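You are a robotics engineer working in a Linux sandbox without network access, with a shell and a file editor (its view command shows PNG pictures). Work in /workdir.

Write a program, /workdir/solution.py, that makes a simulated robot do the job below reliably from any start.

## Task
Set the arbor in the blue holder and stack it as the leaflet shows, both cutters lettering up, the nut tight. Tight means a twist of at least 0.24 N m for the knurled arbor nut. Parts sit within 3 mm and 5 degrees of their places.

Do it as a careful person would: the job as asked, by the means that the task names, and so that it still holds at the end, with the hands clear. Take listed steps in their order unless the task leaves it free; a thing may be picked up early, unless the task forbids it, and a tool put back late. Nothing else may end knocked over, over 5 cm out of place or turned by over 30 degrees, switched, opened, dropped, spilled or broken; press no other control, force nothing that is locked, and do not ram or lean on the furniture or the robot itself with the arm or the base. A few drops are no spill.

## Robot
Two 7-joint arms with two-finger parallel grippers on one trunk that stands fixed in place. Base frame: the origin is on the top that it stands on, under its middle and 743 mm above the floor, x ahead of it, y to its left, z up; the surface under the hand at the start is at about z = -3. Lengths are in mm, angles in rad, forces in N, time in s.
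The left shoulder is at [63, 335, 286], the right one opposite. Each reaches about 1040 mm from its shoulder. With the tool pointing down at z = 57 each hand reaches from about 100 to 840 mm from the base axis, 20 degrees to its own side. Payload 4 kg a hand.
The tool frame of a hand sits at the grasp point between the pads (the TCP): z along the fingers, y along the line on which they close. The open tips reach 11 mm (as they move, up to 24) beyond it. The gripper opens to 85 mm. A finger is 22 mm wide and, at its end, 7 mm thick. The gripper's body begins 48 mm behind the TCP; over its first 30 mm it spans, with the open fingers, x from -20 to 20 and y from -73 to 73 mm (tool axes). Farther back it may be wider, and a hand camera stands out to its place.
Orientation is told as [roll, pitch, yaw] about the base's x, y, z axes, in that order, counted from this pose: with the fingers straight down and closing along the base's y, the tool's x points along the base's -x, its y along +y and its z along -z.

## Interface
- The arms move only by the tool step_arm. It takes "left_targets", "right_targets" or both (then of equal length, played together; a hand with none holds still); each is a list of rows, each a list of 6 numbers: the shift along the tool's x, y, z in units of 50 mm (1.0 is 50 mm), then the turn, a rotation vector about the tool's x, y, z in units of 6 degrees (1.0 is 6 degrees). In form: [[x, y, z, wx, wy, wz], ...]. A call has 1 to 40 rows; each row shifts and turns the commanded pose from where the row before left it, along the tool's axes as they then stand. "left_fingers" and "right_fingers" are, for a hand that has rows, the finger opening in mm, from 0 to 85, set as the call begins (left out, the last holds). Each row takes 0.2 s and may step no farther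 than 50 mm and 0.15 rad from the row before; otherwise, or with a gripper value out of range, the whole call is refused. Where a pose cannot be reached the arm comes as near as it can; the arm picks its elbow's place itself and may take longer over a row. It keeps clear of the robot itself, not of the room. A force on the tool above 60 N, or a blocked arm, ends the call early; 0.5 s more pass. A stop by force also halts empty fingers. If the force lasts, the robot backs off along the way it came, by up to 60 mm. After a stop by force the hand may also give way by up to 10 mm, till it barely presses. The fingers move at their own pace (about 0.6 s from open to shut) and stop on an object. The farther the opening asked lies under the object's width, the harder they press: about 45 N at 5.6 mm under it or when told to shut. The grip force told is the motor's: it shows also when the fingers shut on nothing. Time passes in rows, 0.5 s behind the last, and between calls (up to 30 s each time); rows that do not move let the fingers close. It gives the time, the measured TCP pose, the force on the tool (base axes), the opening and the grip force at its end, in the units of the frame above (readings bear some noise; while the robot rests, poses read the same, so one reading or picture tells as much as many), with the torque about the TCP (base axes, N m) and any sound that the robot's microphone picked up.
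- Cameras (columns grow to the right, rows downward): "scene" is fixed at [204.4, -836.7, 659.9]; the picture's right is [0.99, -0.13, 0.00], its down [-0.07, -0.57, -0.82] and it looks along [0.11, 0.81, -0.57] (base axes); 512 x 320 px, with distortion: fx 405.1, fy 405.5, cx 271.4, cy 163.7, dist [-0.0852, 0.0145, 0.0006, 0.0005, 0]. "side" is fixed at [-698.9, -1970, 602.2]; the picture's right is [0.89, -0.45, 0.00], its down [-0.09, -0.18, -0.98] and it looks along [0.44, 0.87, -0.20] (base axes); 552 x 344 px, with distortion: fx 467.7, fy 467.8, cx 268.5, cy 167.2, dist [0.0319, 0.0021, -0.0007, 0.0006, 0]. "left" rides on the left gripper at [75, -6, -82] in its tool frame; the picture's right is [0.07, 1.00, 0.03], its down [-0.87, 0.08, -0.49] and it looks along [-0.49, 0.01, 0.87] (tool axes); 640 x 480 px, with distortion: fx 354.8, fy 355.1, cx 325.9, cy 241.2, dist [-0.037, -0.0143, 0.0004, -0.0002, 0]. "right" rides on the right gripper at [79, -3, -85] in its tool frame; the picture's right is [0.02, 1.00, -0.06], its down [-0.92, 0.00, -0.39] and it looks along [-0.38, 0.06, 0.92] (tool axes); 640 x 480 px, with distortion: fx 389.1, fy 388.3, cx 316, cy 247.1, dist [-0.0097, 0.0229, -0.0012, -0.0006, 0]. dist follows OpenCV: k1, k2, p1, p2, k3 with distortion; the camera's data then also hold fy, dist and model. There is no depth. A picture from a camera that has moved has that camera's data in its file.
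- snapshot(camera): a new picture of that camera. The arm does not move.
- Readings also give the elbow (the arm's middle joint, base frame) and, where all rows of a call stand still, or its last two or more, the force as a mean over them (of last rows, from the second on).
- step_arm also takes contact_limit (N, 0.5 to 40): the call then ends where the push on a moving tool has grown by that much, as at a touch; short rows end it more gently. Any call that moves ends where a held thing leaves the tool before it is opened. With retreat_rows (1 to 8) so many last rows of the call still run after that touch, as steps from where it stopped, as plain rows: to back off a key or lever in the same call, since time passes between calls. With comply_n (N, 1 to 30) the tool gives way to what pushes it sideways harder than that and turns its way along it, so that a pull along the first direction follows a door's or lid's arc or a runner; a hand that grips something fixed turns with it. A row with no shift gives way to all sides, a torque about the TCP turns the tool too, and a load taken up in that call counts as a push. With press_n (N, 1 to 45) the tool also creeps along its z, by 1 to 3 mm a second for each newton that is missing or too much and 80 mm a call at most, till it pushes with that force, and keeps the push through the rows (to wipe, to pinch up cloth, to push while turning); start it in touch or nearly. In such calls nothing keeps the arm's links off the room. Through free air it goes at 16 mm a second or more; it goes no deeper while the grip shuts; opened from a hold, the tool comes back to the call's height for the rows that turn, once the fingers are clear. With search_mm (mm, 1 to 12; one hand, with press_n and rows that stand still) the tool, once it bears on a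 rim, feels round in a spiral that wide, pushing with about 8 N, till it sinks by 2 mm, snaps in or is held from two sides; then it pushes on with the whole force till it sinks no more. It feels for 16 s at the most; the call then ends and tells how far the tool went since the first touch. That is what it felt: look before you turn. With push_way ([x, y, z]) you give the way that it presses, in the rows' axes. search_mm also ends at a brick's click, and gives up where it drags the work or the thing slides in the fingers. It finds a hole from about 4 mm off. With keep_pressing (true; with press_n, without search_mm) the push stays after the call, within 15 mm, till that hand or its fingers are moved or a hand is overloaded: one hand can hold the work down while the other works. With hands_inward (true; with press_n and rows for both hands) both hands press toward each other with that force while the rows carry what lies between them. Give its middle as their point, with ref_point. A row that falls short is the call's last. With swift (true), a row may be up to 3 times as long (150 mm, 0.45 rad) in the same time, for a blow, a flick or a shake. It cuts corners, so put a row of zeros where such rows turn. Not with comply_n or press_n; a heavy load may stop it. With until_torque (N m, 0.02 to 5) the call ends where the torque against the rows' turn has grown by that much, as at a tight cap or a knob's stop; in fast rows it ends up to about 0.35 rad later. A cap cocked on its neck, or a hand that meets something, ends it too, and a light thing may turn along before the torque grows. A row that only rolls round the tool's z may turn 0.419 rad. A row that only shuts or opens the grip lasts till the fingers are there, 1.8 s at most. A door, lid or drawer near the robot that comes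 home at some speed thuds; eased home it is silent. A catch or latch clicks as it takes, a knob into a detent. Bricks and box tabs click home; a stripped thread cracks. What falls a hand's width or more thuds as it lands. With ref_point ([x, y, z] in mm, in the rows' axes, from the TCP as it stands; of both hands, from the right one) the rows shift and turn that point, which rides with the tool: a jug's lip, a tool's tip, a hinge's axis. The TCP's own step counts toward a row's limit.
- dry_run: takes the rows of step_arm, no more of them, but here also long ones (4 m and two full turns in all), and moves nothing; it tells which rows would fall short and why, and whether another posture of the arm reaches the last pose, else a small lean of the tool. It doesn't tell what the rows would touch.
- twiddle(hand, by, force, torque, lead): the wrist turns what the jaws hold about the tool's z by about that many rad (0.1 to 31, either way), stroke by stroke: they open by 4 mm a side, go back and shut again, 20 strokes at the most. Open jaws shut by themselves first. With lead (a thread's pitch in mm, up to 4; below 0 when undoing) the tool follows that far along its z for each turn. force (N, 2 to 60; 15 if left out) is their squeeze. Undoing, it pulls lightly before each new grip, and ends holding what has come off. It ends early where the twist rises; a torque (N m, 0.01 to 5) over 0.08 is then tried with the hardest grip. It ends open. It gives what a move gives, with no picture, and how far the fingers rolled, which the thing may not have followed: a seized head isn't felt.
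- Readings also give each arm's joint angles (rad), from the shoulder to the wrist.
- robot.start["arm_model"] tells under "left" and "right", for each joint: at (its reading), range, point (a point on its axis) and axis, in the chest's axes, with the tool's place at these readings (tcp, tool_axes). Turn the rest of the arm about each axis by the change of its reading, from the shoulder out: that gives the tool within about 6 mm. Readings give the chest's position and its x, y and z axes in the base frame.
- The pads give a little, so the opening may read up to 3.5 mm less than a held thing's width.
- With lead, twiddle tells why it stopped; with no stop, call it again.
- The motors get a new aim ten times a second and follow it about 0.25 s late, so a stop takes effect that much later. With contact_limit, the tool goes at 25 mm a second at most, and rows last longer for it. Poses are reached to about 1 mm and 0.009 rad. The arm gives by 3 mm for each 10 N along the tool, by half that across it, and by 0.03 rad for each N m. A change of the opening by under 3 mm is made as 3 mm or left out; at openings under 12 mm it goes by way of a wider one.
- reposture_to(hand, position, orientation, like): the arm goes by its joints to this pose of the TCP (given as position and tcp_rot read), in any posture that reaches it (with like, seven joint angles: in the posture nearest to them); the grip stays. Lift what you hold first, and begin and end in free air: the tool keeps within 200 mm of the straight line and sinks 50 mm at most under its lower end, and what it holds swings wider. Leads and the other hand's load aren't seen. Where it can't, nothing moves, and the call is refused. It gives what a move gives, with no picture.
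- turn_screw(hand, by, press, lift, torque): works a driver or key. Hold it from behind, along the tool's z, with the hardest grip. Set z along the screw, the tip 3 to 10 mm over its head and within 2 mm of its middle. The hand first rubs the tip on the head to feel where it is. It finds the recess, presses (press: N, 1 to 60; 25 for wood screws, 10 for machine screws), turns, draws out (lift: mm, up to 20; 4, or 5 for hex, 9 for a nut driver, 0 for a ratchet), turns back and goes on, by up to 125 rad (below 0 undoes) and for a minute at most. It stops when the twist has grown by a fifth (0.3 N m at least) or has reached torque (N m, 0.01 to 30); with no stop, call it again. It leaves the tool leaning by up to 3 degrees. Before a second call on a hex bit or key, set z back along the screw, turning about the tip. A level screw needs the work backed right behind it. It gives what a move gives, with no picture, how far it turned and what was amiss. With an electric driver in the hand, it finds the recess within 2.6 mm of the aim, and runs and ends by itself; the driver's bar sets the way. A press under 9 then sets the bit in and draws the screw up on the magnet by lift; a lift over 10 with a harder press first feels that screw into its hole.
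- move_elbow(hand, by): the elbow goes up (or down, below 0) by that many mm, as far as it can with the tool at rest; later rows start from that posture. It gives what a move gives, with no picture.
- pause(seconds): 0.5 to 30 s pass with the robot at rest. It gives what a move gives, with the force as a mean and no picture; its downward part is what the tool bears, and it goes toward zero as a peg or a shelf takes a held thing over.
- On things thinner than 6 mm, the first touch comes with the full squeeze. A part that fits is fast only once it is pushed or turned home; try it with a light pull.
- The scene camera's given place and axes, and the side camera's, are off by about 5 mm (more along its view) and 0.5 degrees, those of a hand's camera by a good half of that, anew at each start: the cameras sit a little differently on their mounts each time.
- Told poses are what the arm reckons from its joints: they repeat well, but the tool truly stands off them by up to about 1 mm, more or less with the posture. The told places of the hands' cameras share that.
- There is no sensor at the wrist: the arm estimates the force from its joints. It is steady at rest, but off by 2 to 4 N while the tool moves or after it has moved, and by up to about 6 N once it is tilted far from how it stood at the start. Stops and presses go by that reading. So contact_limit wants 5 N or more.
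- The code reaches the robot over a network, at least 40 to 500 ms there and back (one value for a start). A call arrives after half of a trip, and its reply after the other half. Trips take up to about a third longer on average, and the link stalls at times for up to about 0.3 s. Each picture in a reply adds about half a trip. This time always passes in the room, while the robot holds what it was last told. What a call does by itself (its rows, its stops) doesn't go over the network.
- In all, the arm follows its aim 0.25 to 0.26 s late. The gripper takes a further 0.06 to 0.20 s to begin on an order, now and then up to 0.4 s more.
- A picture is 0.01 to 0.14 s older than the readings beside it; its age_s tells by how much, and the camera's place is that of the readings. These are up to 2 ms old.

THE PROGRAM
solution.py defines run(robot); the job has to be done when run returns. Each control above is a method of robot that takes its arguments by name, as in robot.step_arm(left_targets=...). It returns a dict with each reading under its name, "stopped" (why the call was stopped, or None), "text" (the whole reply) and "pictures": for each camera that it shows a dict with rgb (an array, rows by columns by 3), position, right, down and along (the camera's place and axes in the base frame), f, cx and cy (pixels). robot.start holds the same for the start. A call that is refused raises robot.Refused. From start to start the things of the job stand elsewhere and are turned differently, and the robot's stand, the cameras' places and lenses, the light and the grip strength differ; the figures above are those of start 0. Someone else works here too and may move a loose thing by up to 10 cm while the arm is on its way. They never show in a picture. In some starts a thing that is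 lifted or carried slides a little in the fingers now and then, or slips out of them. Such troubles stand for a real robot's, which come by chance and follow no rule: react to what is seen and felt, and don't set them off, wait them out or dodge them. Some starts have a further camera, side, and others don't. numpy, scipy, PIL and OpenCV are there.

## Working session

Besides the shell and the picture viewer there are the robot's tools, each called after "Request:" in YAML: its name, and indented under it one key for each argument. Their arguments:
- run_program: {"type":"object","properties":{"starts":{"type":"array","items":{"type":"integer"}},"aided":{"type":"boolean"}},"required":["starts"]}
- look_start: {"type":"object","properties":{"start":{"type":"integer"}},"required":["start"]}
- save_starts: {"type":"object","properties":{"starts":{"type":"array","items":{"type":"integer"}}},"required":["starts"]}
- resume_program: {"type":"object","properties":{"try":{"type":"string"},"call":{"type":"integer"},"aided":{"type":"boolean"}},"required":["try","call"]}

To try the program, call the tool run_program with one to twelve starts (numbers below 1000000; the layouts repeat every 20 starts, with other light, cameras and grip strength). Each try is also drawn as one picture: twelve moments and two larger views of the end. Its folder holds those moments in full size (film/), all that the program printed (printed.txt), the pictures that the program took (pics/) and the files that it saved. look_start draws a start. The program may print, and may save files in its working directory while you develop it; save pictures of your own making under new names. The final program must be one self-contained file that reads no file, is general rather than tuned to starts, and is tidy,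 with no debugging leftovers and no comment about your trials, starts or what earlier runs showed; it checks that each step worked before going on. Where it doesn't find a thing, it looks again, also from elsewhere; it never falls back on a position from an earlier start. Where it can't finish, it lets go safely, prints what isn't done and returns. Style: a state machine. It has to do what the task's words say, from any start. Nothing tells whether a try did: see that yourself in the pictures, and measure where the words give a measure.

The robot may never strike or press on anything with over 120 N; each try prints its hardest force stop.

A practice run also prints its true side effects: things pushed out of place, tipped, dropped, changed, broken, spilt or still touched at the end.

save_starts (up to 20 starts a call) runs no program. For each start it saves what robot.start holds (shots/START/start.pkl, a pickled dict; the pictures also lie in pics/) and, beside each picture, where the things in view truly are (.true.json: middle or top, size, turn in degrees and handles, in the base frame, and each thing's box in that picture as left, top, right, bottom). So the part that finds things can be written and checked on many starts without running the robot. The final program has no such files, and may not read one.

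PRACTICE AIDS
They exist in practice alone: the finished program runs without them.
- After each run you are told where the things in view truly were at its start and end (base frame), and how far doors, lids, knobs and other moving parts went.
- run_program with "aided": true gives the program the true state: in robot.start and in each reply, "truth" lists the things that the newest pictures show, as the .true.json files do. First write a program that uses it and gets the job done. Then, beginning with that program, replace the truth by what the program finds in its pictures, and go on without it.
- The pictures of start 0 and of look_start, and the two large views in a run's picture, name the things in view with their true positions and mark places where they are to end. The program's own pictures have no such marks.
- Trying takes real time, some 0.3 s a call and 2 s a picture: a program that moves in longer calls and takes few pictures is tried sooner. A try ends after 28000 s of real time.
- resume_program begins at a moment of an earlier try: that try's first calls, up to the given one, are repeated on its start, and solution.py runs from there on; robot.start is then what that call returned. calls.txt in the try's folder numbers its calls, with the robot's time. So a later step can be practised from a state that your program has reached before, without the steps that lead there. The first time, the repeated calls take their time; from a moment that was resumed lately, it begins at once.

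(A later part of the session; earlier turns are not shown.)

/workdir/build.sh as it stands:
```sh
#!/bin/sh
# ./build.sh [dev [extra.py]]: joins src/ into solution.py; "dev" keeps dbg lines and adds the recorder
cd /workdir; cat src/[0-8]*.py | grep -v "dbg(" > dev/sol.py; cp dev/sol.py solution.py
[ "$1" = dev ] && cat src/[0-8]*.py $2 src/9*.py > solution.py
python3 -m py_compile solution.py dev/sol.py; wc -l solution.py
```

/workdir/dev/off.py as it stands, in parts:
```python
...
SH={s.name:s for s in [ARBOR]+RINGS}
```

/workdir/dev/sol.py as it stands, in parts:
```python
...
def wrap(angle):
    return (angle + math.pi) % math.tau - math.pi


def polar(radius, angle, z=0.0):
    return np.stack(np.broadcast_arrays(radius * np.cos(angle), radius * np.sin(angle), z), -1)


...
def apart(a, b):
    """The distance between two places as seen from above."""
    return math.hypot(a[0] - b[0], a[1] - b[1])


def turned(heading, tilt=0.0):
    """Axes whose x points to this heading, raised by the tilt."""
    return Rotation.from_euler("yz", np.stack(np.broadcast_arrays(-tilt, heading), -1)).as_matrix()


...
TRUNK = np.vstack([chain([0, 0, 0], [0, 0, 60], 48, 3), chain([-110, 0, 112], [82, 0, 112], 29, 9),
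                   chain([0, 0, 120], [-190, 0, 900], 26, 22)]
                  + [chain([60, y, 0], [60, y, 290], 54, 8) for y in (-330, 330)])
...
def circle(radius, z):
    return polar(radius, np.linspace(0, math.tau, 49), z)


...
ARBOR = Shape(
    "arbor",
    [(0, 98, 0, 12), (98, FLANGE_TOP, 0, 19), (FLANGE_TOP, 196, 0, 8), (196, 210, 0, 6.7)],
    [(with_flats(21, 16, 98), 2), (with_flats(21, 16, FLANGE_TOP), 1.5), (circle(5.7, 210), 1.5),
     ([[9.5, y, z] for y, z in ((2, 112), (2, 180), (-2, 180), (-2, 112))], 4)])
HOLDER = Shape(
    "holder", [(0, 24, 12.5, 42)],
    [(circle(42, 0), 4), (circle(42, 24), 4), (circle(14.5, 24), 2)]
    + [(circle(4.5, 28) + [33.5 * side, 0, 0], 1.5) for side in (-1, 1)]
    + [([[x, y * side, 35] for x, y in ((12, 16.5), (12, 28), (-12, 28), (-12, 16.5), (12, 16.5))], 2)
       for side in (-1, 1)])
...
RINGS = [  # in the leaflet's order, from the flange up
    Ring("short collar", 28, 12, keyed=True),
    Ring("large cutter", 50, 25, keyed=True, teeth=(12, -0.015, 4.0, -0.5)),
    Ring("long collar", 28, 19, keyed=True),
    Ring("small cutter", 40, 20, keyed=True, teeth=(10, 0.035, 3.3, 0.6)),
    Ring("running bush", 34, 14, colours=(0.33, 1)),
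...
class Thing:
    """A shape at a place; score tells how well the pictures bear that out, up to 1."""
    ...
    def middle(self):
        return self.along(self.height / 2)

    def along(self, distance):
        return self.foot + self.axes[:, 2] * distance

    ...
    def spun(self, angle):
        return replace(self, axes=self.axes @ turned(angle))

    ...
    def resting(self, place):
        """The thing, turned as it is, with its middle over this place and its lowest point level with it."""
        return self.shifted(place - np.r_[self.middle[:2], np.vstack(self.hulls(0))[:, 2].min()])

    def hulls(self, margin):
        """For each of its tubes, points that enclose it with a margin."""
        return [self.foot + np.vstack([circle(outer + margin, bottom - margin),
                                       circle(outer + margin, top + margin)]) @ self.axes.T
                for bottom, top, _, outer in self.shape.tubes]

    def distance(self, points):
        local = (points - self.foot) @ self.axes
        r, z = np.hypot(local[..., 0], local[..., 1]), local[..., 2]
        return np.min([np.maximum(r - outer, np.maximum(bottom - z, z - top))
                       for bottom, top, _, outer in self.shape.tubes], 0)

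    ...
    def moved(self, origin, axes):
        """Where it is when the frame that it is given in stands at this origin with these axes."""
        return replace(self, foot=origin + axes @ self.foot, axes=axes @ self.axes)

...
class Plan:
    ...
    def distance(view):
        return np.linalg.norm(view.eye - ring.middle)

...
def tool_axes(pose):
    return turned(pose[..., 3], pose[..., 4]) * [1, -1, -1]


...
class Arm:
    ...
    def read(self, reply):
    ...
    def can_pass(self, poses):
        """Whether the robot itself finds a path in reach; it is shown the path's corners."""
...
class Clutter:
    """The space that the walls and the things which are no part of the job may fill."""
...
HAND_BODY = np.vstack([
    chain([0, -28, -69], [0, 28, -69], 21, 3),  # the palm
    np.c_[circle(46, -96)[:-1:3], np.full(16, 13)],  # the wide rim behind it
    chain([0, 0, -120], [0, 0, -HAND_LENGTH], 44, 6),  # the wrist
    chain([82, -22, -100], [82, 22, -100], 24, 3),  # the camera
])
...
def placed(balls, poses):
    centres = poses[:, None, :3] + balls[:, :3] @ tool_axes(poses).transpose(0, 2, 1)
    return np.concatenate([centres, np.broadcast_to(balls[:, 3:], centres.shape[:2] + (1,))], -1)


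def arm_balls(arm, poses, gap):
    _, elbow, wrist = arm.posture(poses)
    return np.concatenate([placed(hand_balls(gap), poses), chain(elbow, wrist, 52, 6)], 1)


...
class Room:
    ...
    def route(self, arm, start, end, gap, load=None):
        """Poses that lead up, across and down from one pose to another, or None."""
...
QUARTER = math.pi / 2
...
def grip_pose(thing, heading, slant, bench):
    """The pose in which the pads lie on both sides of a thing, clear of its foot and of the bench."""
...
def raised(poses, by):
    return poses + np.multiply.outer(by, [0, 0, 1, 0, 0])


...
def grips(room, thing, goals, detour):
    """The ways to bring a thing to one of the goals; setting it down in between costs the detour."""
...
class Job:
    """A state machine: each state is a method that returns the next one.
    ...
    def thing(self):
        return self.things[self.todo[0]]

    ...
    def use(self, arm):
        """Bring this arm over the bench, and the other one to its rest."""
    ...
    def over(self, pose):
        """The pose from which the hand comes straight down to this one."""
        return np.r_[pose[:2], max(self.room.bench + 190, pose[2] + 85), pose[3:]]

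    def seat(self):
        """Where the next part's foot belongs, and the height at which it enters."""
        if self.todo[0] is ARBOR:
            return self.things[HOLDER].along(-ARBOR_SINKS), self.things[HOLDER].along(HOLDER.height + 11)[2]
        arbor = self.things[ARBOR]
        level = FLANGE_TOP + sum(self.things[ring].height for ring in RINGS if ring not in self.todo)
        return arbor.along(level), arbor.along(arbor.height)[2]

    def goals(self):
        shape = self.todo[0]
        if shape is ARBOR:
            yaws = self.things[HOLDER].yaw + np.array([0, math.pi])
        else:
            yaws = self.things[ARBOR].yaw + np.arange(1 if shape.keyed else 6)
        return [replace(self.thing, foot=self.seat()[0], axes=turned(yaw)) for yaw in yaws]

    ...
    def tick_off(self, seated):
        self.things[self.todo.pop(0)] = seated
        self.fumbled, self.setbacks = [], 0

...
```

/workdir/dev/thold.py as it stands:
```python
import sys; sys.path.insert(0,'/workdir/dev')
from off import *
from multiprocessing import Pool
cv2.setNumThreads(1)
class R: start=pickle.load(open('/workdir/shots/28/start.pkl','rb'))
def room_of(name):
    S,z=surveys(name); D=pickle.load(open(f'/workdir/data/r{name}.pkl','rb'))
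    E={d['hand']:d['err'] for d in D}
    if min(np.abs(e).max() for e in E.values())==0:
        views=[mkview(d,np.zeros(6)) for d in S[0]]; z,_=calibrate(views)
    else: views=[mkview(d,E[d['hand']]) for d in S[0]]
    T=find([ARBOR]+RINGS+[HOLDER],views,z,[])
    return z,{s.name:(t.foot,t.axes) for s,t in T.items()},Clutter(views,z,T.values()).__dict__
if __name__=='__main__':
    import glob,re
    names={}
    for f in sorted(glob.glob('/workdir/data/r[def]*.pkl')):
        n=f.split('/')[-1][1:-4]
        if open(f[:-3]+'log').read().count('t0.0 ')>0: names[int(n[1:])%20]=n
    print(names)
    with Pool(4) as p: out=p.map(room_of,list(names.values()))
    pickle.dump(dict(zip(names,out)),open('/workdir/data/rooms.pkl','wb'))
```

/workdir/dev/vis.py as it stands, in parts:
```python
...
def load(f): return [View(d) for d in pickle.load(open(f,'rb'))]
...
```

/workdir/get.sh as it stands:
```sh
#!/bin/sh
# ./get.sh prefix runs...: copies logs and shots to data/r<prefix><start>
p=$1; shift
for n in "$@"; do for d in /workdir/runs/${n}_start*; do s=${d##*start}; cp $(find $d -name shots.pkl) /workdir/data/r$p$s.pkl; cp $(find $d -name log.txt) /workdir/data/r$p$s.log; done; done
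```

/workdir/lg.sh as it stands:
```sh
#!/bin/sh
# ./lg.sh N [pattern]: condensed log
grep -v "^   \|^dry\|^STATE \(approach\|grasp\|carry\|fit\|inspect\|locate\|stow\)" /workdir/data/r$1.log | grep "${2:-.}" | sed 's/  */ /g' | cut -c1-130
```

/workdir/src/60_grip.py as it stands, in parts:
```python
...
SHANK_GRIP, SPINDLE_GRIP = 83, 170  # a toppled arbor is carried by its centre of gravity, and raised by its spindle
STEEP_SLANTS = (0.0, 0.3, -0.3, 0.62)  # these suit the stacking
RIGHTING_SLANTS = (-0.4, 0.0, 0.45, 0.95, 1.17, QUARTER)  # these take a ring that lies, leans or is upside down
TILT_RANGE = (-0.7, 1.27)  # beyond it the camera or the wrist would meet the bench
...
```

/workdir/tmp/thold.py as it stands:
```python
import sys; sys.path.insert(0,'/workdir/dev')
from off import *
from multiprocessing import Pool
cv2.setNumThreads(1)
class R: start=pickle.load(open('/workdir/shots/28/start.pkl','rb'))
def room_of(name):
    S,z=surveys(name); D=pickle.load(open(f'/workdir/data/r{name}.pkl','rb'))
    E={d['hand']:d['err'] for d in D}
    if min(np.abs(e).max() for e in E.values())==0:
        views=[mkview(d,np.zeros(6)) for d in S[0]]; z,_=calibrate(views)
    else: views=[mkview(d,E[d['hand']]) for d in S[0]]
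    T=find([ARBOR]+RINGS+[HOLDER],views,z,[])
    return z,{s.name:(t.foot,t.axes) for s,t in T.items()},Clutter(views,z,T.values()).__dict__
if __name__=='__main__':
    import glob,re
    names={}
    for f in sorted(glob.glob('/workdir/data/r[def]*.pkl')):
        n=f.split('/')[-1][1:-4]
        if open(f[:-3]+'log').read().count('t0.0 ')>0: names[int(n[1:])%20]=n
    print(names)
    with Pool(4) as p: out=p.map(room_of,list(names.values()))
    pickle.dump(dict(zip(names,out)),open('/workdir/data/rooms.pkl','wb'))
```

```bash
cd /workdir && cat > dev/thold2.py <<'E'
import sys; sys.path.insert(0,'/workdir/dev')
from thold import *
RO=pickle.load(open('/workdir/data/rooms.pkl','rb')); SH['holder']=HOLDER
def mkjob(lay,k):
    z,T,C=RO[lay]; job=Job(R); job.room.bench=z
    for n,(f,a) in T.items(): job.things[SH[n]]=Thing(SH[n],f,a)
    c=Clutter.__new__(Clutter); c.__dict__=C; job.room.clutter=c
    for i in range(k+1): job.tick_off(job.goals()[0])
    return job
def gaps(job,g):
    b=np.vstack([arm_balls(g.arm,raised(g.pick,r)[None],g.opening)[0] for r in range(0,160,4)])
    return min((t.distance(b[:,:3])-b[:,3]).min() for s,t in job.things.items() if s is not job.todo[0]),(job.room.clutter.distance(b[:,:3])-b[:,3]).min()
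def one(a):
    lay,n=a; rng=np.random.default_rng(lay*100+n); k=rng.integers(6); job=mkjob(lay,k); t=job.thing; H=job.things[HOLDER]
    for _ in range(50):
        ang=rng.uniform(0,6.28); kind=n%2
        t=replace(t,axes=turned(rng.uniform(0,6.28),kind*QUARTER)).spun(rng.uniform(0,6.28))
        for d in np.arange(45,90,1.):
            u=t.resting(H.foot+polar(d,ang))
            if H.distance(np.vstack(u.hulls(0)+[u.middle+circle(u.radius,0)@u.axes.T])).min()>0.5: break
        if job.room.clutter.distance(u.middle[None])[0]>u.radius and all(apart(u.middle,o.middle)>u.radius+o.radius for s,o in job.things.items() if s in job.todo[1:]): break
    job.things[u.shape]=u
    G=sorted(grips(job.room,u,job.goals(),25),key=lambda g:g.cost); g=G[0]
    return lay,k,kind,round(g.cost),round(g.pick[4],2),*np.round(gaps(job,g),1),int(bool(g.goal))
if __name__=='__main__':
    if len(sys.argv)>1: exec(sys.argv[1])
    with Pool(2) as p: O=np.array(p.map(one,[(l,n) for l in range(20) for n in range(8)]))
    for kind in (0,1):
        o=O[O[:,2]==kind]; print('kind',kind,len(o),'things<0',(o[:,5]<0).sum(),'<2',(o[:,5]<2).sum(),'clutter<0',(o[:,6]<0).sum(),'tilts',dict(zip(*map(list,np.unique(o[:,4],return_counts=True)))))
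        print(o[(o[:,5]<0)|(o[:,6]<0)])
E
time OMP_NUM_THREADS=1 python3 dev/thold2.py | sed 's/np.[a-z]*64//g'; OMP_NUM_THREADS=1 python3 dev/thold2.py "sol.STEEP_SLANTS=(0.,-0.15,.3,-.3,.62)" | sed 's/np.[a-z]*64//g'
```

```text
kind 0 80 things<0 8 <2 10 clutter<0 2 tilts {(-0.3): (66), (0.0): (9), (0.62): (5)}
[[  1.    3.    0.   52.    0.   -2.1   0.7   1. ]
 [  7.    0.    0.   91.    0.   -7.7  -0.2   1. ]
 [ 11.    2.    0.   69.   -0.3  -1.8   8.3   1. ]
 [ 13.    3.    0.   56.    0.   -2.5  19.4   1. ]
 [ 18.    5.    0.  124.    0.  -12.9  79.3   1. ]
 [ 18.    1.    0.  114.    0.  -14.2  91.3   1. ]
 [ 18.    5.    0.   96.   -0.3  -2.   -3.5   0. ]
 [ 19.    4.    0.   72.    0.   -5.5   5.5   1. ]]
kind 1 80 things<0 16 <2 20 clutter<0 7 tilts {(-0.62): (6), (-0.6): (3), (-0.4): (22), (-0.3): (12), (0.0): (14), (0.3): (2), (0.6): (20), (0.9): (1)}
[[  1.     3.     1.   115.    -0.    -6.1    1.     0.  ]
 [  1.     0.     1.   125.    -0.    -7.6   83.5    0.  ]
 [  2.     0.     1.    68.    -0.4   -0.4  101.9    0.  ]
 [  5.     1.     1.    86.     0.    -0.9   37.7    0.  ]
 [  6.     5.     1.   113.    -0.6   -0.6   91.1    0.  ]
 [  7.     1.     1.    63.    -0.4   14.5   -0.6    0.  ]
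 [ 12.     5.     1.   111.    -0.4    7.9   -3.4    0.  ]
 [ 12.     0.     1.    95.     0.    -0.1   57.8    0.  ]
 [ 13.     3.     1.   121.    -0.    -6.7   30.8    0.  ]
 [ 14.     5.     1.   114.     0.3   -4.    76.1    0.  ]
 [ 14.     5.     1.   120.     0.3   -3.1   34.6    0.  ]
 [ 14.     0.     1.   137.    -0.6   10.4   -5.3    0.  ]
 [ 15.     5.     1.    65.    -0.62  -0.1   -0.5    0.  ]
 [ 16.     0.     1.    72.    -0.62  -0.6  119.1    0.  ]
 [ 17.     5.     1.   102.    -0.62  -3.4   -7.9    0.  ]
 [ 17.     3.     1.    97.     0.    -0.7   20.6    0.  ]
 [ 17.     3.     1.    85.    -0.4   15.    -7.     0.  ]
 [ 18.     5.     1.   191.    -0.   -16.   100.8    0.  ]
 [ 18.     0.     1.   132.     0.    -6.2   80.5    0.  ]
 [ 19.     0.     1.    85.    -0.62  -2.4  135.     0.  ]
 [ 19.     4.     1.    96.    -0.4    9.   -10.     0.  ]]
kind 0 80 things<0 4 <2 7 clutter<0 3 tilts {(-0.3): (35), (-0.15): (37), (0.0): (4), (0.62): (4)}
[[  7.     0.     0.    91.     0.    -7.7   -0.2    1.  ]
 [ 18.     5.     0.   124.     0.   -12.9   79.3    1.  ]
 [ 18.     1.     0.    88.    -0.15  -6.   113.7    1.  ]
 [ 18.     5.     0.    82.    -0.15   1.1   -3.3    0.  ]
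 [ 19.     4.     0.    67.    -0.15  -2.1   -0.6    1.  ]]
kind 1 80 things<0 16 <2 20 clutter<0 7 tilts {(-0.62): (6), (-0.6): (3), (-0.4): (22), (-0.3): (12), (0.0): (14), (0.3): (2), (0.6): (20), (0.9): (1)}
[[  1.     3.     1.   115.    -0.    -6.1    1.     0.  ]
 [  1.     0.     1.   125.    -0.    -7.6   83.5    0.  ]
 [  2.     0.     1.    68.    -0.4   -0.4  101.9    0.  ]
 [  5.     1.     1.    86.     0.    -0.9   37.7    0.  ]
 [  6.     5.     1.   113.    -0.6   -0.6   91.1    0.  ]
 [  7.     1.     1.    63.    -0.4   14.5   -0.6    0.  ]
 [ 12.     5.     1.   111.    -0.4    7.9   -3.4    0.  ]
 [ 12.     0.     1.    95.     0.    -0.1   57.8    0.  ]
 [ 13.     3.     1.   121.    -0.    -6.7   30.8    0.  ]
 [ 14.     5.     1.   114.     0.3   -4.    76.1    0.  ]
 [ 14.     5.     1.   120.     0.3   -3.1   34.6    0.  ]
 [ 14.     0.     1.   137.    -0.6   10.4   -5.3    0.  ]
 [ 15.     5.     1.    65.    -0.62  -0.1   -0.5    0.  ]
 [ 16.     0.     1.    72.    -0.62  -0.6  119.1    0.  ]
 [ 17.     5.     1.   102.    -0.62  -3.4   -7.9    0.  ]
 [ 17.     3.     1.    97.     0.    -0.7   20.6    0.  ]
 [ 17.     3.     1.    85.    -0.4   15.    -7.     0.  ]
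 [ 18.     5.     1.   191.    -0.   -16.   100.8    0.  ]
 [ 18.     0.     1.   132.     0.    -6.2   80.5    0.  ]
 [ 19.     0.     1.    85.    -0.62  -2.4  135.     0.  ]
 [ 19.     4.     1.    96.    -0.4    9.   -10.     0.  ]]
real	0m17.410s
user	0m29.688s
sys	0m3.946s
```

```bash
cd /workdir && export OMP_NUM_THREADS=1; python3 dev/thold2.py "sol.STEEP_SLANTS=(0.,0.15,-0.15,.3,-.3,.62); sol.RIGHTING_SLANTS=(-0.4,0.0,0.45,0.95,1.17,1.37,QUARTER)" | sed 's/np.[a-z]*64//g' | grep kind
cat > dev/tcmp.py <<'E'
import sys; sys.path.insert(0,'/workdir/dev')
import pickle,numpy as np,sol,final_v2c as old
np.set_printoptions(precision=2,suppress=True)
RO=pickle.load(open('/workdir/data/rooms.pkl','rb'))
class R: start=pickle.load(open('/workdir/shots/28/start.pkl','rb'))
def plan(m,lay):
    SH={s.name:s for s in [m.ARBOR,m.HOLDER]+m.RINGS}
    z,T,C=RO[lay]; job=m.Job(R); job.room.bench=z
    for n,(f,a) in T.items(): job.things[SH[n]]=m.Thing(SH[n],f,a)
    c=m.Clutter.__new__(m.Clutter); c.__dict__=C; job.room.clutter=c; out=[]
    while job.todo:
        g=min(m.grips(job.room,job.thing,job.goals(),15),key=lambda g:g.cost+3*(g.arm is not job.arm)); job.arm=g.arm
        out.append((g.arm.hand[0],round(float(m.wrap(g.pick[3])),2),round(float(g.pick[4]),2),int(bool(g.goal)),round(g.cost))); job.tick_off(g.goal or job.goals()[0])
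    return out
if len(sys.argv)>1: exec(sys.argv[1])
for lay in range(20):
    for k,(a,b) in enumerate(zip(plan(old,lay),plan(sol,lay))):
        if a[:4]!=b[:4]: print(lay,k,a,b)
E
python3 dev/tcmp.py "sol.STEEP_SLANTS=(0.,-0.15,.3,-.3,.62)"
```

```text
kind 0 80 things<0 4 <2 7 clutter<0 3 tilts {(-0.3): (35), (-0.15): (37), (0.0): (4), (0.62): (4)}
kind 1 80 things<0 13 <2 18 clutter<0 4 tilts {(-0.62): (6), (-0.6): (3), (-0.4): (14), (-0.3): (12), (-0.2): (14), (0.0): (10), (0.3): (1), (0.6): (19), (0.9): (1)}
1 4 ('l', -0.9, -0.3, 1, 12) ('l', -0.9, -0.15, 1, 6)
1 5 ('l', -1.07, -0.3, 1, 10) ('l', -1.28, -0.15, 1, 6)
2 1 ('r', 1.25, -0.3, 1, 20) ('r', 0.83, -0.3, 1, 33)
2 5 ('r', 2.29, -0.3, 1, 11) ('r', 2.29, -0.15, 1, 11)
4 1 ('l', -1.01, -0.3, 1, 13) ('l', -0.8, -0.15, 1, 9)
4 2 ('l', -0.53, 0.3, 1, 10) ('l', 3.03, -0.15, 1, 8)
4 3 ('l', -1.06, -0.3, 1, 50) ('l', -0.85, -0.3, 1, 167)
6 3 ('l', -0.08, 0.0, 1, 13) ('l', -0.08, -0.15, 1, 11)
6 4 ('r', 1.87, 0.0, 1, 4) ('r', 1.66, -0.15, 1, 6)
8 2 ('l', -1.32, -0.3, 1, 12) ('l', -1.53, -0.15, 1, 7)
8 3 ('l', 1.21, 0.0, 1, 4) ('l', 1.21, -0.15, 1, 6)
9 1 ('l', -1.32, 0.0, 1, 13) ('l', -0.9, -0.15, 1, 8)
10 5 ('l', -0.41, -0.3, 1, 41) ('l', 2.94, 0.62, 1, 76)
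10 6 ('r', 1.86, 0.0, 1, 23) ('r', 2.07, -0.15, 0, 29)
11 1 ('r', -0.05, 0.0, 1, 11) ('r', -0.68, -0.15, 1, 9)
11 5 ('r', 2.1, 0.3, 1, 7) ('r', -1.04, -0.15, 1, 6)
12 3 ('r', -2.97, -0.3, 1, 19) ('r', -2.97, -0.15, 1, 16)
12 4 ('l', -0.67, 0.0, 1, 7) ('l', -1.09, -0.15, 1, 6)
16 3 ('r', 2.48, 0.0, 1, 17) ('r', 2.48, -0.15, 1, 17)
17 5 ('r', 1.9, 0.0, 1, 9) ('r', 2.52, -0.15, 1, 6)
19 6 ('l', -3.14, 0.0, 1, 24) ('l', -2.3, -0.3, 0, 26)
```

```bash
cd /workdir && export OMP_NUM_THREADS=1; cat > dev/tnear.py <<'E'
import sys; sys.path.insert(0,'/workdir/dev')
from thold2 import *
for lay,k,hs in [(4,3,[(-1.06,-.3),(-.85,-.3)]),(10,5,[(-.41,-.3),(2.94,.62)]),(2,1,[(1.25,-.3),(.83,-.3)]),(10,6,[(1.86,0)]),(19,6,[(-3.14,0)])]:
    job=mkjob(lay,k-1); t=job.thing
    for h,s in hs:
        p=grip_pose(t,h,s,job.room.bench); out=[]
        for r in (0,25,60,110,160):
            b=placed(HAND_BODY[3:19],raised(p,r)[None])[0]
            out.append([(cdist(b[:,:3],TRUNK[:,:3])-TRUNK[:,3]).min()-13,job.room.clutter.distance(b[:,:3]).min()-13,min(o.distance(b[:,:3]).min() for o in job.things.values())-13])
        print(lay,t.shape.name,t.foot,h,s,'trunk,clutter,things',np.min(out,0))
E
python3 dev/tnear.py
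```

```text
4 long collar [ 98.46 -31.69  -0.55] -1.06 -0.3 trunk,clutter,things [ -8.79 249.62  73.42]
4 long collar [ 98.46 -31.69  -0.55] -0.85 -0.3 trunk,clutter,things [ -8.48 255.78  73.4 ]
10 running bush [121.82 -15.73  -4.98] -0.41 -0.3 trunk,clutter,things [ -5.68 218.57  72.79]
10 running bush [121.82 -15.73  -4.98] 2.94 0.62 trunk,clutter,things [ 28.58 204.64  49.81]
2 short collar [109.15  58.13  -8.52] 1.25 -0.3 trunk,clutter,things [ 13.77 180.57  81.42]
2 short collar [109.15  58.13  -8.52] 0.83 -0.3 trunk,clutter,things [ 13.88 189.09  81.42]
10 nut [249.17 147.08  -4.98] 1.86 0 trunk,clutter,things [134.77  26.42  -3.71]
19 nut [257.5   28.75   0.45] -3.14 0 trunk,clutter,things [ 91.01 143.06  -3.83]
```

```bash
cd /workdir && python3 - <<'E'
def sub(f,a,b):
    s=open(f).read(); assert s.count(a)==1,(f,a,s.count(a)); open(f,'w').write(s.replace(a,b))
sub('src/60_grip.py','STEEP_SLANTS = (0.0, 0.3, -0.3, 0.62)','STEEP_SLANTS = (-0.3, -0.15, 0.0, 0.3, 0.62)')
sub('src/60_grip.py','(-0.4, 0.0, 0.45, 0.95, 1.17, QUARTER)','(-0.4, 0.0, 0.45, 0.95, 1.17, 1.37, QUARTER)')
E
cat > dev/expE.py <<'E'


# ---- DEV: resume 040_start208 @218 with the first three parts known to be fitted
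_search0 = Job.search
def _search(self):
    if self.todo[0] is not ARBOR: return _search0(self)
    H = self.things[HOLDER]
    A = Thing(ARBOR, H.along(-72), turned(H.yaw if abs(wrap(H.yaw - math.radians(-134))) < 1 else H.yaw + math.pi))
    self.tick_off(A)
    for r in RINGS[:2]: self.tick_off(Thing(r, self.seat()[0], A.axes))
    self.setbacks = 1
    return self.locate
Job.search = _search
E
cat > dev/expF.py <<'E'


# ---- DEV: first set each ring down against the holder, then survey and go on as usual
_choose0, _spot0, _park0 = Job.choose, Job.spot, Job.park
_moved, _target = set(), []
def _choose(self):
    if not self.todo or self.todo[0] is ARBOR or self.todo[0] in _moved or self.todo[0] not in self.things or not self.thing.upright:
        _target.clear(); return _choose0(self)
    _moved.add(self.todo[0]); t, H = self.thing, self.things[HOLDER]
    rng = np.random.default_rng(int(abs(t.foot[0]) * 10))
    for _ in range(12):
        u = t.resting(H.foot + polar(42 + t.radius + rng.uniform(2.5, 7), rng.uniform(0, 6.28)))
        if self.room.clutter.distance(u.middle[None])[0] < u.radius + 4 or any(apart(u.middle, o.middle) < u.radius + o.radius + 4 for s, o in self.things.items() if s in self.todo): continue
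        g = min(grips(self.room, u, self.goals(), 25), key=lambda g: g.cost)
        if g.cost > 60: continue
        for o in sorted((o for o in grips(self.room, t, self.goals(), 0) if o.goal is None and o.arm is g.arm and abs(o.pick[4] - g.pick[4]) < 0.01), key=lambda o: o.cost)[:3]:
            _target[:] = [o.load.moved(g.pick[:3], tool_axes(g.pick))]
            onward = self.onward(o)
            if onward is None or o.cost > 70: continue
            self.use(o.arm)
            there = self.room.route(o.arm, o.arm.pose, self.over(o.pick), o.opening)
            if there is not None and o.arm.can_pass(np.vstack([there, o.pick, onward])):
                self.grip = o; self.things[self.todo[0]] = o.load.moved(o.pick[:3], tool_axes(o.pick))
                dbg('RELOCATE to', u.foot, round(apart(u.foot, H.foot) - 42 - u.radius, 1), g.pick)
                return self.approach
    _target.clear(); return _choose0(self)
def _spot(self, arm, load): return _target[0] if _target else _spot0(self, arm, load)
def _park(self):
    if not _target: return _park0(self)
    try: _park0(self)
    finally: _target.clear()
    return self.survey
Job.choose, Job.spot, Job.park = _choose, _spot, _park
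E
./build.sh dev dev/expE.py
```

```text
1693 solution.py
```

Request:
resume_program:
  try: "040_start208"
  call: 218

```text
start 208: the program ran to its end; ended at 986 s after 141 calls; force stops 0; side effects: none; picture: runs/043_start208/film.png
truly, at the start (base frame, mm): stub arbor middle [354.0, -2.0, 104.0], turned -67.0 degrees; short collar middle [254.0, 35.0, 5.0], turned -30.0 degrees; large slab cutter middle [84.0, -90.0, 12.0], turned 20.0 degrees; long collar middle [461.0, 290.0, 9.0], turned 51.0 degrees; small slab cutter middle [185.0, 114.0, 9.0], turned 32.0 degrees; running bush middle [255.0, -61.0, 6.0], turned -9.0 degrees; knurled arbor nut middle [322.0, 413.0, 8.0], turned 85.0 degrees; leaflet middle [509.0, -89.0, 134.0], turned -135.0 degrees; arbor block middle [451.0, 188.0, 26.0], turned -134.0 degrees
truly, at the end (base frame, mm): stub arbor middle [294.0, 74.0, 32.0], turned -134.0 degrees; short collar middle [294.0, 74.0, 43.0], turned -132.0 degrees; large slab cutter middle [294.0, 74.0, 62.0], turned -132.0 degrees; long collar middle [294.0, 74.0, 84.0], turned -134.0 degrees; small slab cutter middle [294.0, 74.0, 103.0], turned -134.0 degrees; running bush middle [294.0, 74.0, 120.0], turned -146.0 degrees; knurled arbor nut middle [294.0, 74.0, 136.0], turned -3.0 degrees
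The arbor is stacked and its nut is tight.
real 502 pics 40
```

```bash
cd /workdir && ./get.sh i 043 && ./lg.sh i208 "GRIP\|FIT\|TWIST\|SET\|TROUBLE\|STATE s" ; ./build.sh dev dev/expF.py
```

```text
STATE survey arbor
STATE search arbor
STATE search long collar
GRIP right 46 [351.9 96.21 27.28 6.21 -0.13] 54.0 straight
FIT 10 0.0 [-0.39 -0.13 1.15] 0
SET [-0.04 0.12 0. ] -0.6 0.32
GRIP right 0 [185.16 114.07 24.79 1.82 0. ] 66.0 straight
FIT 10 0.0 [ 0.08 -0.38 -0.1 ] 0
SET [-0.31 0.1 0. ] 0.6 0.33
GRIP right 1 [255.76 -60.37 24.93 2.3 0. ] 60.0 straight
FIT 10 0.0 [-0.12 -0.02 -0. ] 0
SET [-0.24 0.28 0. ] 1.5 0.31
GRIP left 4 [322.35 413. 24.93 5.02 0. ] 60.0 straight
FIT 10 0.0 [-0.09 -0.3 8.8 ] 0
TWIST None 6.1 6.4
TWIST None 4.3 4.0
TWIST None 0.9 1.6
TWIST the twist at the wrist rose to the torque asked for -1.1 -0.3
SET [-1.32 -0.42 0. ] 1.8 0.68
1713 solution.py
```

Request:
run_program:
  starts: [24,30,39,22]
  aided: true

```text
start 24: the program ran to its end; ended at 1715 s after 635 calls; force stops 0; side effects: none; picture: runs/044_start24/film.png
truly, at the start (base frame, mm): stub arbor middle [457.0, 27.0, 104.0], turned -172.0 degrees; short collar middle [332.0, -86.0, 5.0], turned 49.0 degrees; large slab cutter middle [433.0, -136.0, 12.0], turned -6.0 degrees; long collar middle [97.0, -32.0, 9.0], turned -142.0 degrees; small slab cutter middle [192.0, -106.0, 9.0], turned -32.0 degrees; running bush middle [155.0, 111.0, 6.0], turned 1.0 degrees; knurled arbor nut middle [183.0, -234.0, 8.0], turned 106.0 degrees; leaflet middle [582.0, -105.0, 134.0], turned -103.0 degrees; arbor block middle [426.0, 163.0, 44.0], turned 97.0 degrees; micrometer case middle [471.0, -505.0, 14.0], turned -91.0 degrees
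truly, at the end (base frame, mm): stub arbor middle [287.0, -36.0, 32.0], turned 75.0 degrees; short collar middle [287.0, -36.0, 43.0], turned 79.0 degrees; large slab cutter middle [287.0, -36.0, 62.0], turned 76.0 degrees; long collar middle [287.0, -36.0, 84.0], turned 73.0 degrees; small slab cutter middle [287.0, -36.0, 103.0], turned 74.0 degrees; running bush middle [287.0, -36.0, 120.0], turned -106.0 degrees; knurled arbor nut middle [287.0, -36.0, 136.0], turned 48.0 degrees
carry: the right hand has lost what it held
The arbor is stacked and its nut is tight.
real 1333 pics 208

start 30: the program ran to its end; ended at 1396 s after 585 calls; force stops 0; side effects: none; picture: runs/044_start30/film.png
truly, at the start (base frame, mm): 
truly, at the end (base frame, mm): stub arbor middle [277.0, 78.0, 28.0], turned -83.0 degrees; short collar middle [277.0, 78.0, 38.0], turned -84.0 degrees; large slab cutter middle [277.0, 78.0, 57.0], turned -82.0 degrees; long collar middle [277.0, 78.0, 79.0], turned -80.0 degrees; small slab cutter middle [277.0, 78.0, 98.0], turned -84.0 degrees; running bush middle [277.0, 78.0, 115.0], turned 71.0 degrees; knurled arbor nut middle [277.0, 78.0, 131.0], turned -129.0 degrees
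The arbor is stacked and its nut is tight.
real 1145 pics 185

start 39: the program ran to its end; ended at 2288 s after 915 calls; force stops 0; side effects: none; picture: runs/044_start39/film.png
truly, at the start (base frame, mm): stub arbor middle [276.0, 265.0, 103.0], turned -111.0 degrees; short collar middle [298.0, -159.0, 4.0], turned 136.0 degrees; large slab cutter middle [407.0, -42.0, 11.0], turned 68.0 degrees; long collar middle [404.0, 345.0, 8.0], turned -62.0 degrees; small slab cutter middle [200.0, -53.0, 8.0], turned 94.0 degrees; running bush middle [371.0, -169.0, 5.0], turned -161.0 degrees; knurled arbor nut middle [257.0, 29.0, 7.0], turned -44.0 degrees; anti-seize paste tin middle [715.0, 409.0, 30.0], turned -157.0 degrees; arbor block middle [395.0, 223.0, 43.0], turned -72.0 degrees; leaflet middle [645.0, 111.0, 142.0], turned -93.0 degrees; micrometer case middle [584.0, -403.0, 14.0], turned -71.0 degrees
truly, at the end (base frame, mm): stub arbor middle [321.0, 65.0, 31.0], turned -95.0 degrees; short collar middle [321.0, 65.0, 42.0], turned -94.0 degrees; large slab cutter middle [321.0, 65.0, 61.0], turned -96.0 degrees; long collar middle [321.0, 65.0, 83.0], turned -96.0 degrees; small slab cutter middle [321.0, 65.0, 102.0], turned -95.0 degrees; running bush middle [321.0, 65.0, 119.0], turned -171.0 degrees; knurled arbor nut middle [321.0, 65.0, 135.0], turned 58.0 degrees
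grasp: the right hand has lost what it held
grasp: the left hand has lost what it held
park: the right hand has lost what it held
The arbor is stacked and its nut is tight.
real 1711 pics 306

start 22: the program ran to its end; ended at 1980 s after 784 calls; force stops 0; side effects: none; picture: runs/044_start22/film.png
truly, at the start (base frame, mm): stub arbor middle [223.0, 62.0, 96.0], turned -144.0 degrees; short collar middle [109.0, 58.0, -3.0], turned 144.0 degrees; large slab cutter middle [382.0, -51.0, 3.0], turned -12.0 degrees; long collar middle [218.0, 286.0, 0.0], turned -58.0 degrees; small slab cutter middle [401.0, 62.0, 1.0], turned 101.0 degrees; running bush middle [272.0, 176.0, -2.0], turned 94.0 degrees; knurled arbor nut middle [254.0, -83.0, -1.0], turned -18.0 degrees; leaflet middle [585.0, 146.0, 134.0], turned -92.0 degrees; arbor block middle [397.0, 281.0, 36.0], turned 124.0 degrees; anti-seize paste tin middle [703.0, 559.0, 23.0], turned -95.0 degrees; micrometer case middle [636.0, -301.0, 6.0], turned -104.0 degrees
truly, at the end (base frame, mm): stub arbor middle [324.0, 122.0, 24.0], turned -90.0 degrees; short collar middle [323.0, 122.0, 35.0], turned -90.0 degrees; large slab cutter middle [323.0, 122.0, 53.0], turned -88.0 degrees; long collar middle [323.0, 122.0, 75.0], turned -89.0 degrees; small slab cutter middle [323.0, 122.0, 94.0], turned -90.0 degrees; running bush middle [324.0, 122.0, 111.0], turned -101.0 degrees; knurled arbor nut middle [324.0, 122.0, 127.0], turned -14.0 degrees
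park: the right hand has lost what it held
grasp: the right hand has lost what it held
grasp: the right hand has lost what it held
grasp: the right hand has lost what it held
The arbor is stacked and its nut is tight.
real 1411 pics 253
```

```bash
cd /workdir && ./get.sh j 044; for s in 24 30 39 22; do echo == $s; ./lg.sh j$s "GRIP\|RELOC\|TROUBLE\|PARK" | cut -c1-90; done
```

```text
== 24
GRIP right 1 [457.61 27.58 182.28 2.87 0. ] 42.0 straight
TROUBLE the right hand has lost what it held
GRIP left 0 [397.59 4.17 182.28 5.36 0. ] 42.0 straight
RELOCATE to [261.5 19.58 -1.49] 5.5 [259.88 22.29 25.99 2.11 -0.15]
PARK [ 0.73 -0.27 0.2 ]
GRIP right 12 [261.82 23.32 26.17 1.82 -0.14] 54.0 straight
RELOCATE to [ 269.44 -103.87 -1.49] 3.2 [ 268.3 -106.36 28.69 4.28 -0.15]
PARK [-0.5 0.49 0.2 ]
GRIP left 7 [ 268.35 -107.42 28.69 4.3 -0.15] 76.0 straight
GRIP left 170 [102.59 -35.9 26.8 -0.82 -0.3 ] 54.0 straight
RELOCATE to [227.99 -68.65 -1.49] 5.9 [226.15 -70.98 25.23 4.04 -0.15]
PARK [-0.05 -0.09 -0.08]
GRIP left 12 [227.17 -71.42 25.23 4.02 -0.15] 66.0 straight
RELOCATE to [223.28 -35.21 -1.49] 5.3 [218.73 -38.03 26.2 3.7 -0.3 ]
PARK [ 0.24 -0.36 0.02]
GRIP left 38 [217.33 -39. 26.09 0.38 0.62] 60.0 straight
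RELOCATE to [340.88 -67.75 -1.49] 2.9 [344.33 -71.84 26.2 5.41 -0.3 ]
PARK [-0.45 0.38 -0.09]
GRIP right 40 [346. -72.93 26.2 5.44 -0.3 ] 60.0 via the bench
PARK [ 0.2 -0.49 2.07]
GRIP right 0 [299.98 90. 24. 7.97 -0. ] 60.0 straight
== 30
GRIP right 0 [ 77.18 123.22 176.41 1.6 0. ] 42.0 straight
RELOCATE to [331.07 51.99 -7.36] 3.5 [334.14 51.23 20.12 -0.24 -0.15]
PARK [-0.53 -0.6 -0.01]
GRIP right 13 [334.45 50.1 20.12 -0.24 -0.15] 54.0 straight
RELOCATE to [206.89 70.05 -7.36] 3.8 [204.63 71.6 22.82 2.54 -0.15]
PARK [-0.27 0.39 0.01]
GRIP right 23 [202.72 71.91 22.82 2.54 -0.15] 76.0 straight
RELOCATE to [325.63 43.72 -7.36] 2.9 [327.66 41.3 20.12 -0.87 -0.15]
PARK [ 0.26 0.73 -0.12]
GRIP right 11 [329.49 41.64 20.12 -0.48 -0.15] 54.0 straight
RELOCATE to [320.13 126.13 -7.36] 2.9 [322.32 128.13 19.36 0.74 -0.15]
PARK [-0.63 0.52 -0.01]
GRIP left 12 [322.26 128.86 19.36 0.56 -0.15] 66.0 straight
GRIP left 80 [130.17 -17.93 20.22 2.88 0.62] 60.0 straight
RELOCATE to [338.66 86.84 -7.36] 3.1 [343.64 88.79 20.33 0.37 -0.3 ]
PARK [ 0.29 0.52 -0.01]
GRIP left 47 [343.87 90.54 20.33 0.57 -0.3 ] 60.0 via the bench
PARK [1.24 0.13 0.02]
GRIP left 0 [390.01 0.01 18.13 -0.94 0. ] 60.0 straight
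== 39
GRIP left 3 [276.18 265.03 182.47 -1.92 0. ] 42.0 straight
RELOCATE to [374.31 90.86 -1.3 ] 2.9 [377.34 91.75 26.18 6.57 -0.15]
PARK [ 0.95 0.83 -1.68]
GRIP left 13 [379.28 92.87 26.18 6.76 -0.15] 54.0 straight
RELOCATE to [342.45 132.76 -1.3 ] 3.9 [342.45 132.76 27.47 1.81 0. ]
PARK [-0.12 0.68 0.1 ]
GRIP left 21 [342.58 133.75 27.47 7.66 0. ] 76.0 straight
RELOCATE to [378.36 40.15 -1.3 ] 6.3 [380.68 38.01 26.18 -0.74 -0.15]
PARK [-0.96 0.27 0.02]
GRIP right 11 [381. 39.59 26.18 -0.09 -0.15] 54.0 straight
TROUBLE the right hand has lost what it held
GRIP left 36 [378.1 44.57 26.18 -0.72 -0.15] 54.0 straight
TROUBLE the left hand has lost what it held
GRIP right 0 [454.05 24.79 24.8 2.04 0. ] 54.0 straight
RELOCATE to [341.83 128.91 -1.3 ] 5.0 [340.99 131.76 25.42 1.86 -0.15]
PARK [ 1.35 -0.07 2. ]
GRIP left 34 [343.34 127.41 24.02 7.32 0. ] 66.0 straight
RELOCATE to [383.77 76.86 -1.3 ] 4.6 [389.13 76.97 26.38 0.02 -0.3 ]
PARK [-0.24 -0.32 0.01]
GRIP right 13 [389.11 77.73 26.38 0.36 -0.3 ] 60.0 straight
RELOCATE to [291.93 123.41 -1.3 ] 6.3 [290.47 128.57 26.38 1.85 -0.3 ]
PARK [0.19 0.54 0.1 ]
GRIP right 36 [290.57 128.53 26.38 1.87 -0.3 ] 60.0 via the bench
TROUBLE the right hand has lost what it held
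GRIP left 59 [184.55 31.69 26.63 5.43 -0.4 ] 60.0 via the bench
PARK [-0.74 -0.1 -0.89]
GRIP right 20 [370.43 -83.53 26.62 0.34 -0.39] 60.0 via the bench
PARK [ 0.35 0.27 -0.82]
GRIP right 0 [419.99 -30.01 24.18 -1. -0. ] 60.0 straight
== 22
GRIP right 0 [222.73 61.89 174.65 0.22 0. ] 42.0 straight
RELOCATE to [263.32 138.19 -9.12] 6.3 [255.25 136.11 18.98 6.53 0.62]
TROUBLE the right hand has lost what it held
GRIP right 3 [174.7 110.36 16.98 0.19 0. ] 54.0 straight
RELOCATE to [356.03 186.48 -9.12] 5.6 [356.03 186.48 19.65 0.62 0. ]
PARK [-0.11 -0.03 -0. ]
GRIP left 22 [355.61 186.53 19.65 6.89 0. ] 76.0 straight
RELOCATE to [267.46 102.27 -9.12] 3.2 [264.36 101.65 18.36 3.34 -0.15]
TROUBLE the right hand has lost what it held
GRIP right 6 [186.5 280.78 18.36 -0.84 -0.15] 54.0 straight
TROUBLE the right hand has lost what it held
GRIP right 0 [221.58 196.95 16.98 2.08 0. ] 54.0 straight
TROUBLE the right hand has lost what it held
GRIP right 0 [241.87 204.82 16.98 2.59 0. ] 54.0 straight
RELOCATE to [305.54 55.86 -9.12] 6.1 [306.1 52.95 17.6 4.9 -0.15]
PARK [ 0.53 -0.65 -0.1 ]
GRIP left 11 [306.47 52.32 17.6 4.9 -0.15] 66.0 straight
RELOCATE to [374.93 87.81 -9.12] 2.6 [379.94 81.62 18.46 2.25 0.62]
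PARK [ 0.27 -0.14 0.51]
GRIP left 31 [377.6 83.2 18.57 5.23 -0.3 ] 60.0 straight
RELOCATE to [273.46 157.8 -9.12] 2.7 [269.21 161.07 18.57 2.49 -0.3 ]
PARK [-0.55 0.77 0.12]
GRIP right 37 [268.48 162.18 18.57 2.45 -0.3 ] 60.0 via the bench
PARK [-0.59 -0.34 0.18]
GRIP right 0 [270. -0.02 16.37 0.3 0. ] 60.0 straight
```

```bash
cd /workdir && rm -rf src_v2d && cp -r src src_v2d && ./build.sh dev
```

```text
1680 solution.py
```

Request:
run_program:
  starts: [212,208,206,209,211,216]

```text
start 212: the program ran to its end; ended at 1304 s after 490 calls; force stops 0; side effects: none; picture: runs/045_start212/film.png
truly, at the start (base frame, mm): stub arbor middle [361.0, 9.0, 101.0], turned -19.0 degrees; short collar middle [242.0, -128.0, 2.0], turned 124.0 degrees; large slab cutter middle [413.0, 75.0, 9.0], turned 87.0 degrees; long collar middle [263.0, 99.0, 6.0], turned 10.0 degrees; small slab cutter middle [173.0, -45.0, 6.0], turned -171.0 degrees; running bush middle [403.0, -74.0, 3.0], turned -77.0 degrees; knurled arbor nut middle [446.0, 153.0, 5.0], turned -88.0 degrees; arbor block middle [414.0, 307.0, 23.0], turned -140.0 degrees; leaflet middle [611.0, -17.0, 139.0], turned -103.0 degrees; micrometer case middle [510.0, -377.0, 10.0], turned -95.0 degrees; anti-seize paste tin middle [716.0, 399.0, 29.0], turned -78.0 degrees
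truly, at the end (base frame, mm): stub arbor middle [325.0, 92.0, 29.0], turned -103.0 degrees; short collar middle [325.0, 92.0, 40.0], turned -105.0 degrees; large slab cutter middle [325.0, 92.0, 59.0], turned -108.0 degrees; long collar middle [325.0, 92.0, 81.0], turned -104.0 degrees; small slab cutter middle [325.0, 92.0, 100.0], turned -104.0 degrees; running bush middle [325.0, 92.0, 117.0], turned -59.0 degrees; knurled arbor nut middle [325.0, 92.0, 133.0], turned -147.0 degrees
carry: the left hand has lost what it held
grasp: the right hand has lost what it held
The arbor is stacked and its nut is tight.
real 1357 pics 157

start 208: the program ran to its end; ended at 638 s after 204 calls; force stops 0; side effects: none; picture: runs/045_start208/film.png
truly, at the start (base frame, mm): stub arbor middle [354.0, -2.0, 104.0], turned -67.0 degrees; short collar middle [254.0, 35.0, 5.0], turned -30.0 degrees; large slab cutter middle [84.0, -90.0, 12.0], turned 20.0 degrees; long collar middle [461.0, 290.0, 9.0], turned 51.0 degrees; small slab cutter middle [185.0, 114.0, 9.0], turned 32.0 degrees; running bush middle [255.0, -61.0, 6.0], turned -9.0 degrees; knurled arbor nut middle [322.0, 413.0, 8.0], turned 85.0 degrees; leaflet middle [509.0, -89.0, 134.0], turned -135.0 degrees; arbor block middle [451.0, 188.0, 26.0], turned -134.0 degrees
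truly, at the end (base frame, mm): stub arbor middle [294.0, 75.0, 32.0], turned 45.0 degrees; short collar middle [294.0, 75.0, 43.0], turned 41.0 degrees; large slab cutter middle [294.0, 74.0, 62.0], turned 47.0 degrees; long collar middle [294.0, 74.0, 84.0], turned 45.0 degrees; small slab cutter middle [294.0, 74.0, 103.0], turned 46.0 degrees; running bush middle [294.0, 74.0, 120.0], turned 39.0 degrees; knurled arbor nut middle [294.0, 75.0, 136.0], turned 110.0 degrees
The arbor is stacked and its nut is tight.
real 685 pics 55

start 206: the program ran to its end; ended at 648 s after 196 calls; force stops 0; side effects: none; picture: runs/045_start206/film.png
truly, at the start (base frame, mm): stub arbor middle [356.0, -76.0, 97.0], turned -81.0 degrees; short collar middle [317.0, -29.0, -2.0], turned -46.0 degrees; large slab cutter middle [229.0, -92.0, 5.0], turned -53.0 degrees; long collar middle [306.0, 61.0, 2.0], turned 141.0 degrees; small slab cutter middle [143.0, 87.0, 2.0], turned -156.0 degrees; running bush middle [32.0, 114.0, -1.0], turned -121.0 degrees; knurled arbor nut middle [308.0, 205.0, 1.0], turned -51.0 degrees; leaflet middle [477.0, -159.0, 116.0], turned -133.0 degrees; arbor block middle [449.0, 149.0, 37.0], turned -165.0 degrees; anti-seize paste tin middle [803.0, 145.0, 21.0], turned 160.0 degrees
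truly, at the end (base frame, mm): stub arbor middle [241.0, 36.0, 25.0], turned -135.0 degrees; short collar middle [241.0, 36.0, 36.0], turned -134.0 degrees; large slab cutter middle [241.0, 36.0, 55.0], turned -135.0 degrees; long collar middle [241.0, 36.0, 77.0], turned -136.0 degrees; small slab cutter middle [241.0, 36.0, 96.0], turned -139.0 degrees; running bush middle [241.0, 36.0, 113.0], turned 105.0 degrees; knurled arbor nut middle [241.0, 36.0, 129.0], turned 162.0 degrees
The arbor is stacked and its nut is tight.
real 702 pics 55

start 209: the program ran to its end; ended at 636 s after 194 calls; force stops 0; side effects: none; picture: runs/045_start209/film.png
truly, at the start (base frame, mm): stub arbor middle [110.0, 34.0, 97.0], turned -153.0 degrees; short collar middle [358.0, -66.0, -2.0], turned 45.0 degrees; large slab cutter middle [217.0, -251.0, 4.0], turned -149.0 degrees; long collar middle [338.0, 98.0, 1.0], turned 156.0 degrees; small slab cutter middle [210.0, 18.0, 2.0], turned 13.0 degrees; running bush middle [361.0, 289.0, -1.0], turned -121.0 degrees; knurled arbor nut middle [187.0, -116.0, 0.0], turned -160.0 degrees; arbor block middle [420.0, 163.0, 37.0], turned 52.0 degrees; leaflet middle [591.0, -127.0, 120.0], turned -102.0 degrees; micrometer case middle [529.0, -535.0, 31.0], turned -77.0 degrees
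truly, at the end (base frame, mm): stub arbor middle [307.0, -12.0, 25.0], turned -100.0 degrees; short collar middle [307.0, -12.0, 36.0], turned -102.0 degrees; large slab cutter middle [307.0, -12.0, 54.0], turned -100.0 degrees; long collar middle [308.0, -12.0, 76.0], turned -98.0 degrees; small slab cutter middle [307.0, -12.0, 95.0], turned -99.0 degrees; running bush middle [307.0, -12.0, 112.0], turned 140.0 degrees; knurled arbor nut middle [307.0, -12.0, 128.0], turned 144.0 degrees
The arbor is stacked and its nut is tight.
real 674 pics 55

start 211: the program ran to its end; ended at 620 s after 187 calls; force stops 0; side effects: none; picture: runs/045_start211/film.png
truly, at the start (base frame, mm): stub arbor middle [113.0, 107.0, 103.0], turned -65.0 degrees; short collar middle [183.0, 282.0, 4.0], turned -46.0 degrees; large slab cutter middle [429.0, -220.0, 10.0], turned -102.0 degrees; long collar middle [329.0, 112.0, 7.0], turned 124.0 degrees; small slab cutter middle [282.0, 154.0, 8.0], turned 67.0 degrees; running bush middle [409.0, 178.0, 5.0], turned 85.0 degrees; knurled arbor nut middle [365.0, -113.0, 6.0], turned -62.0 degrees; arbor block middle [412.0, 272.0, 25.0], turned -68.0 degrees; leaflet middle [646.0, 118.0, 140.0], turned -80.0 degrees; micrometer case middle [677.0, -322.0, 12.0], turned -96.0 degrees
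truly, at the end (base frame, mm): stub arbor middle [356.0, 62.0, 31.0], turned 96.0 degrees; short collar middle [356.0, 61.0, 42.0], turned 97.0 degrees; large slab cutter middle [356.0, 61.0, 60.0], turned 95.0 degrees; long collar middle [356.0, 61.0, 82.0], turned 97.0 degrees; small slab cutter middle [356.0, 61.0, 102.0], turned 97.0 degrees; running bush middle [356.0, 62.0, 119.0], turned -173.0 degrees; knurled arbor nut middle [356.0, 62.0, 134.0], turned 24.0 degrees
The arbor is stacked and its nut is tight.
real 668 pics 55

start 216: the program ran to its end; ended at 974 s after 336 calls; force stops 0; side effects: none; picture: runs/045_start216/film.png
truly, at the start (base frame, mm): stub arbor middle [411.0, -20.0, 97.0], turned -48.0 degrees; short collar middle [159.0, -164.0, -2.0], turned -85.0 degrees; large slab cutter middle [369.0, 292.0, 4.0], turned 166.0 degrees; long collar middle [219.0, 27.0, 1.0], turned -25.0 degrees; small slab cutter middle [319.0, -166.0, 2.0], turned 147.0 degrees; running bush middle [351.0, 96.0, -1.0], turned 69.0 degrees; knurled arbor nut middle [217.0, -110.0, 0.0], turned -108.0 degrees; leaflet middle [567.0, -117.0, 120.0], turned -128.0 degrees; arbor block middle [470.0, 172.0, 19.0], turned -165.0 degrees
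truly, at the end (base frame, mm): stub arbor middle [291.0, 32.0, 25.0], turned 49.0 degrees; short collar middle [291.0, 32.0, 36.0], turned 46.0 degrees; large slab cutter middle [291.0, 32.0, 54.0], turned 47.0 degrees; long collar middle [291.0, 32.0, 76.0], turned 49.0 degrees; small slab cutter middle [292.0, 32.0, 96.0], turned 50.0 degrees; running bush middle [292.0, 32.0, 113.0], turned 124.0 degrees; knurled arbor nut middle [291.0, 32.0, 128.0], turned -75.0 degrees
grasp: the short collar is not where it was
carry: the left hand has lost what it held
The arbor is stacked and its nut is tight.
real 884 pics 100
```

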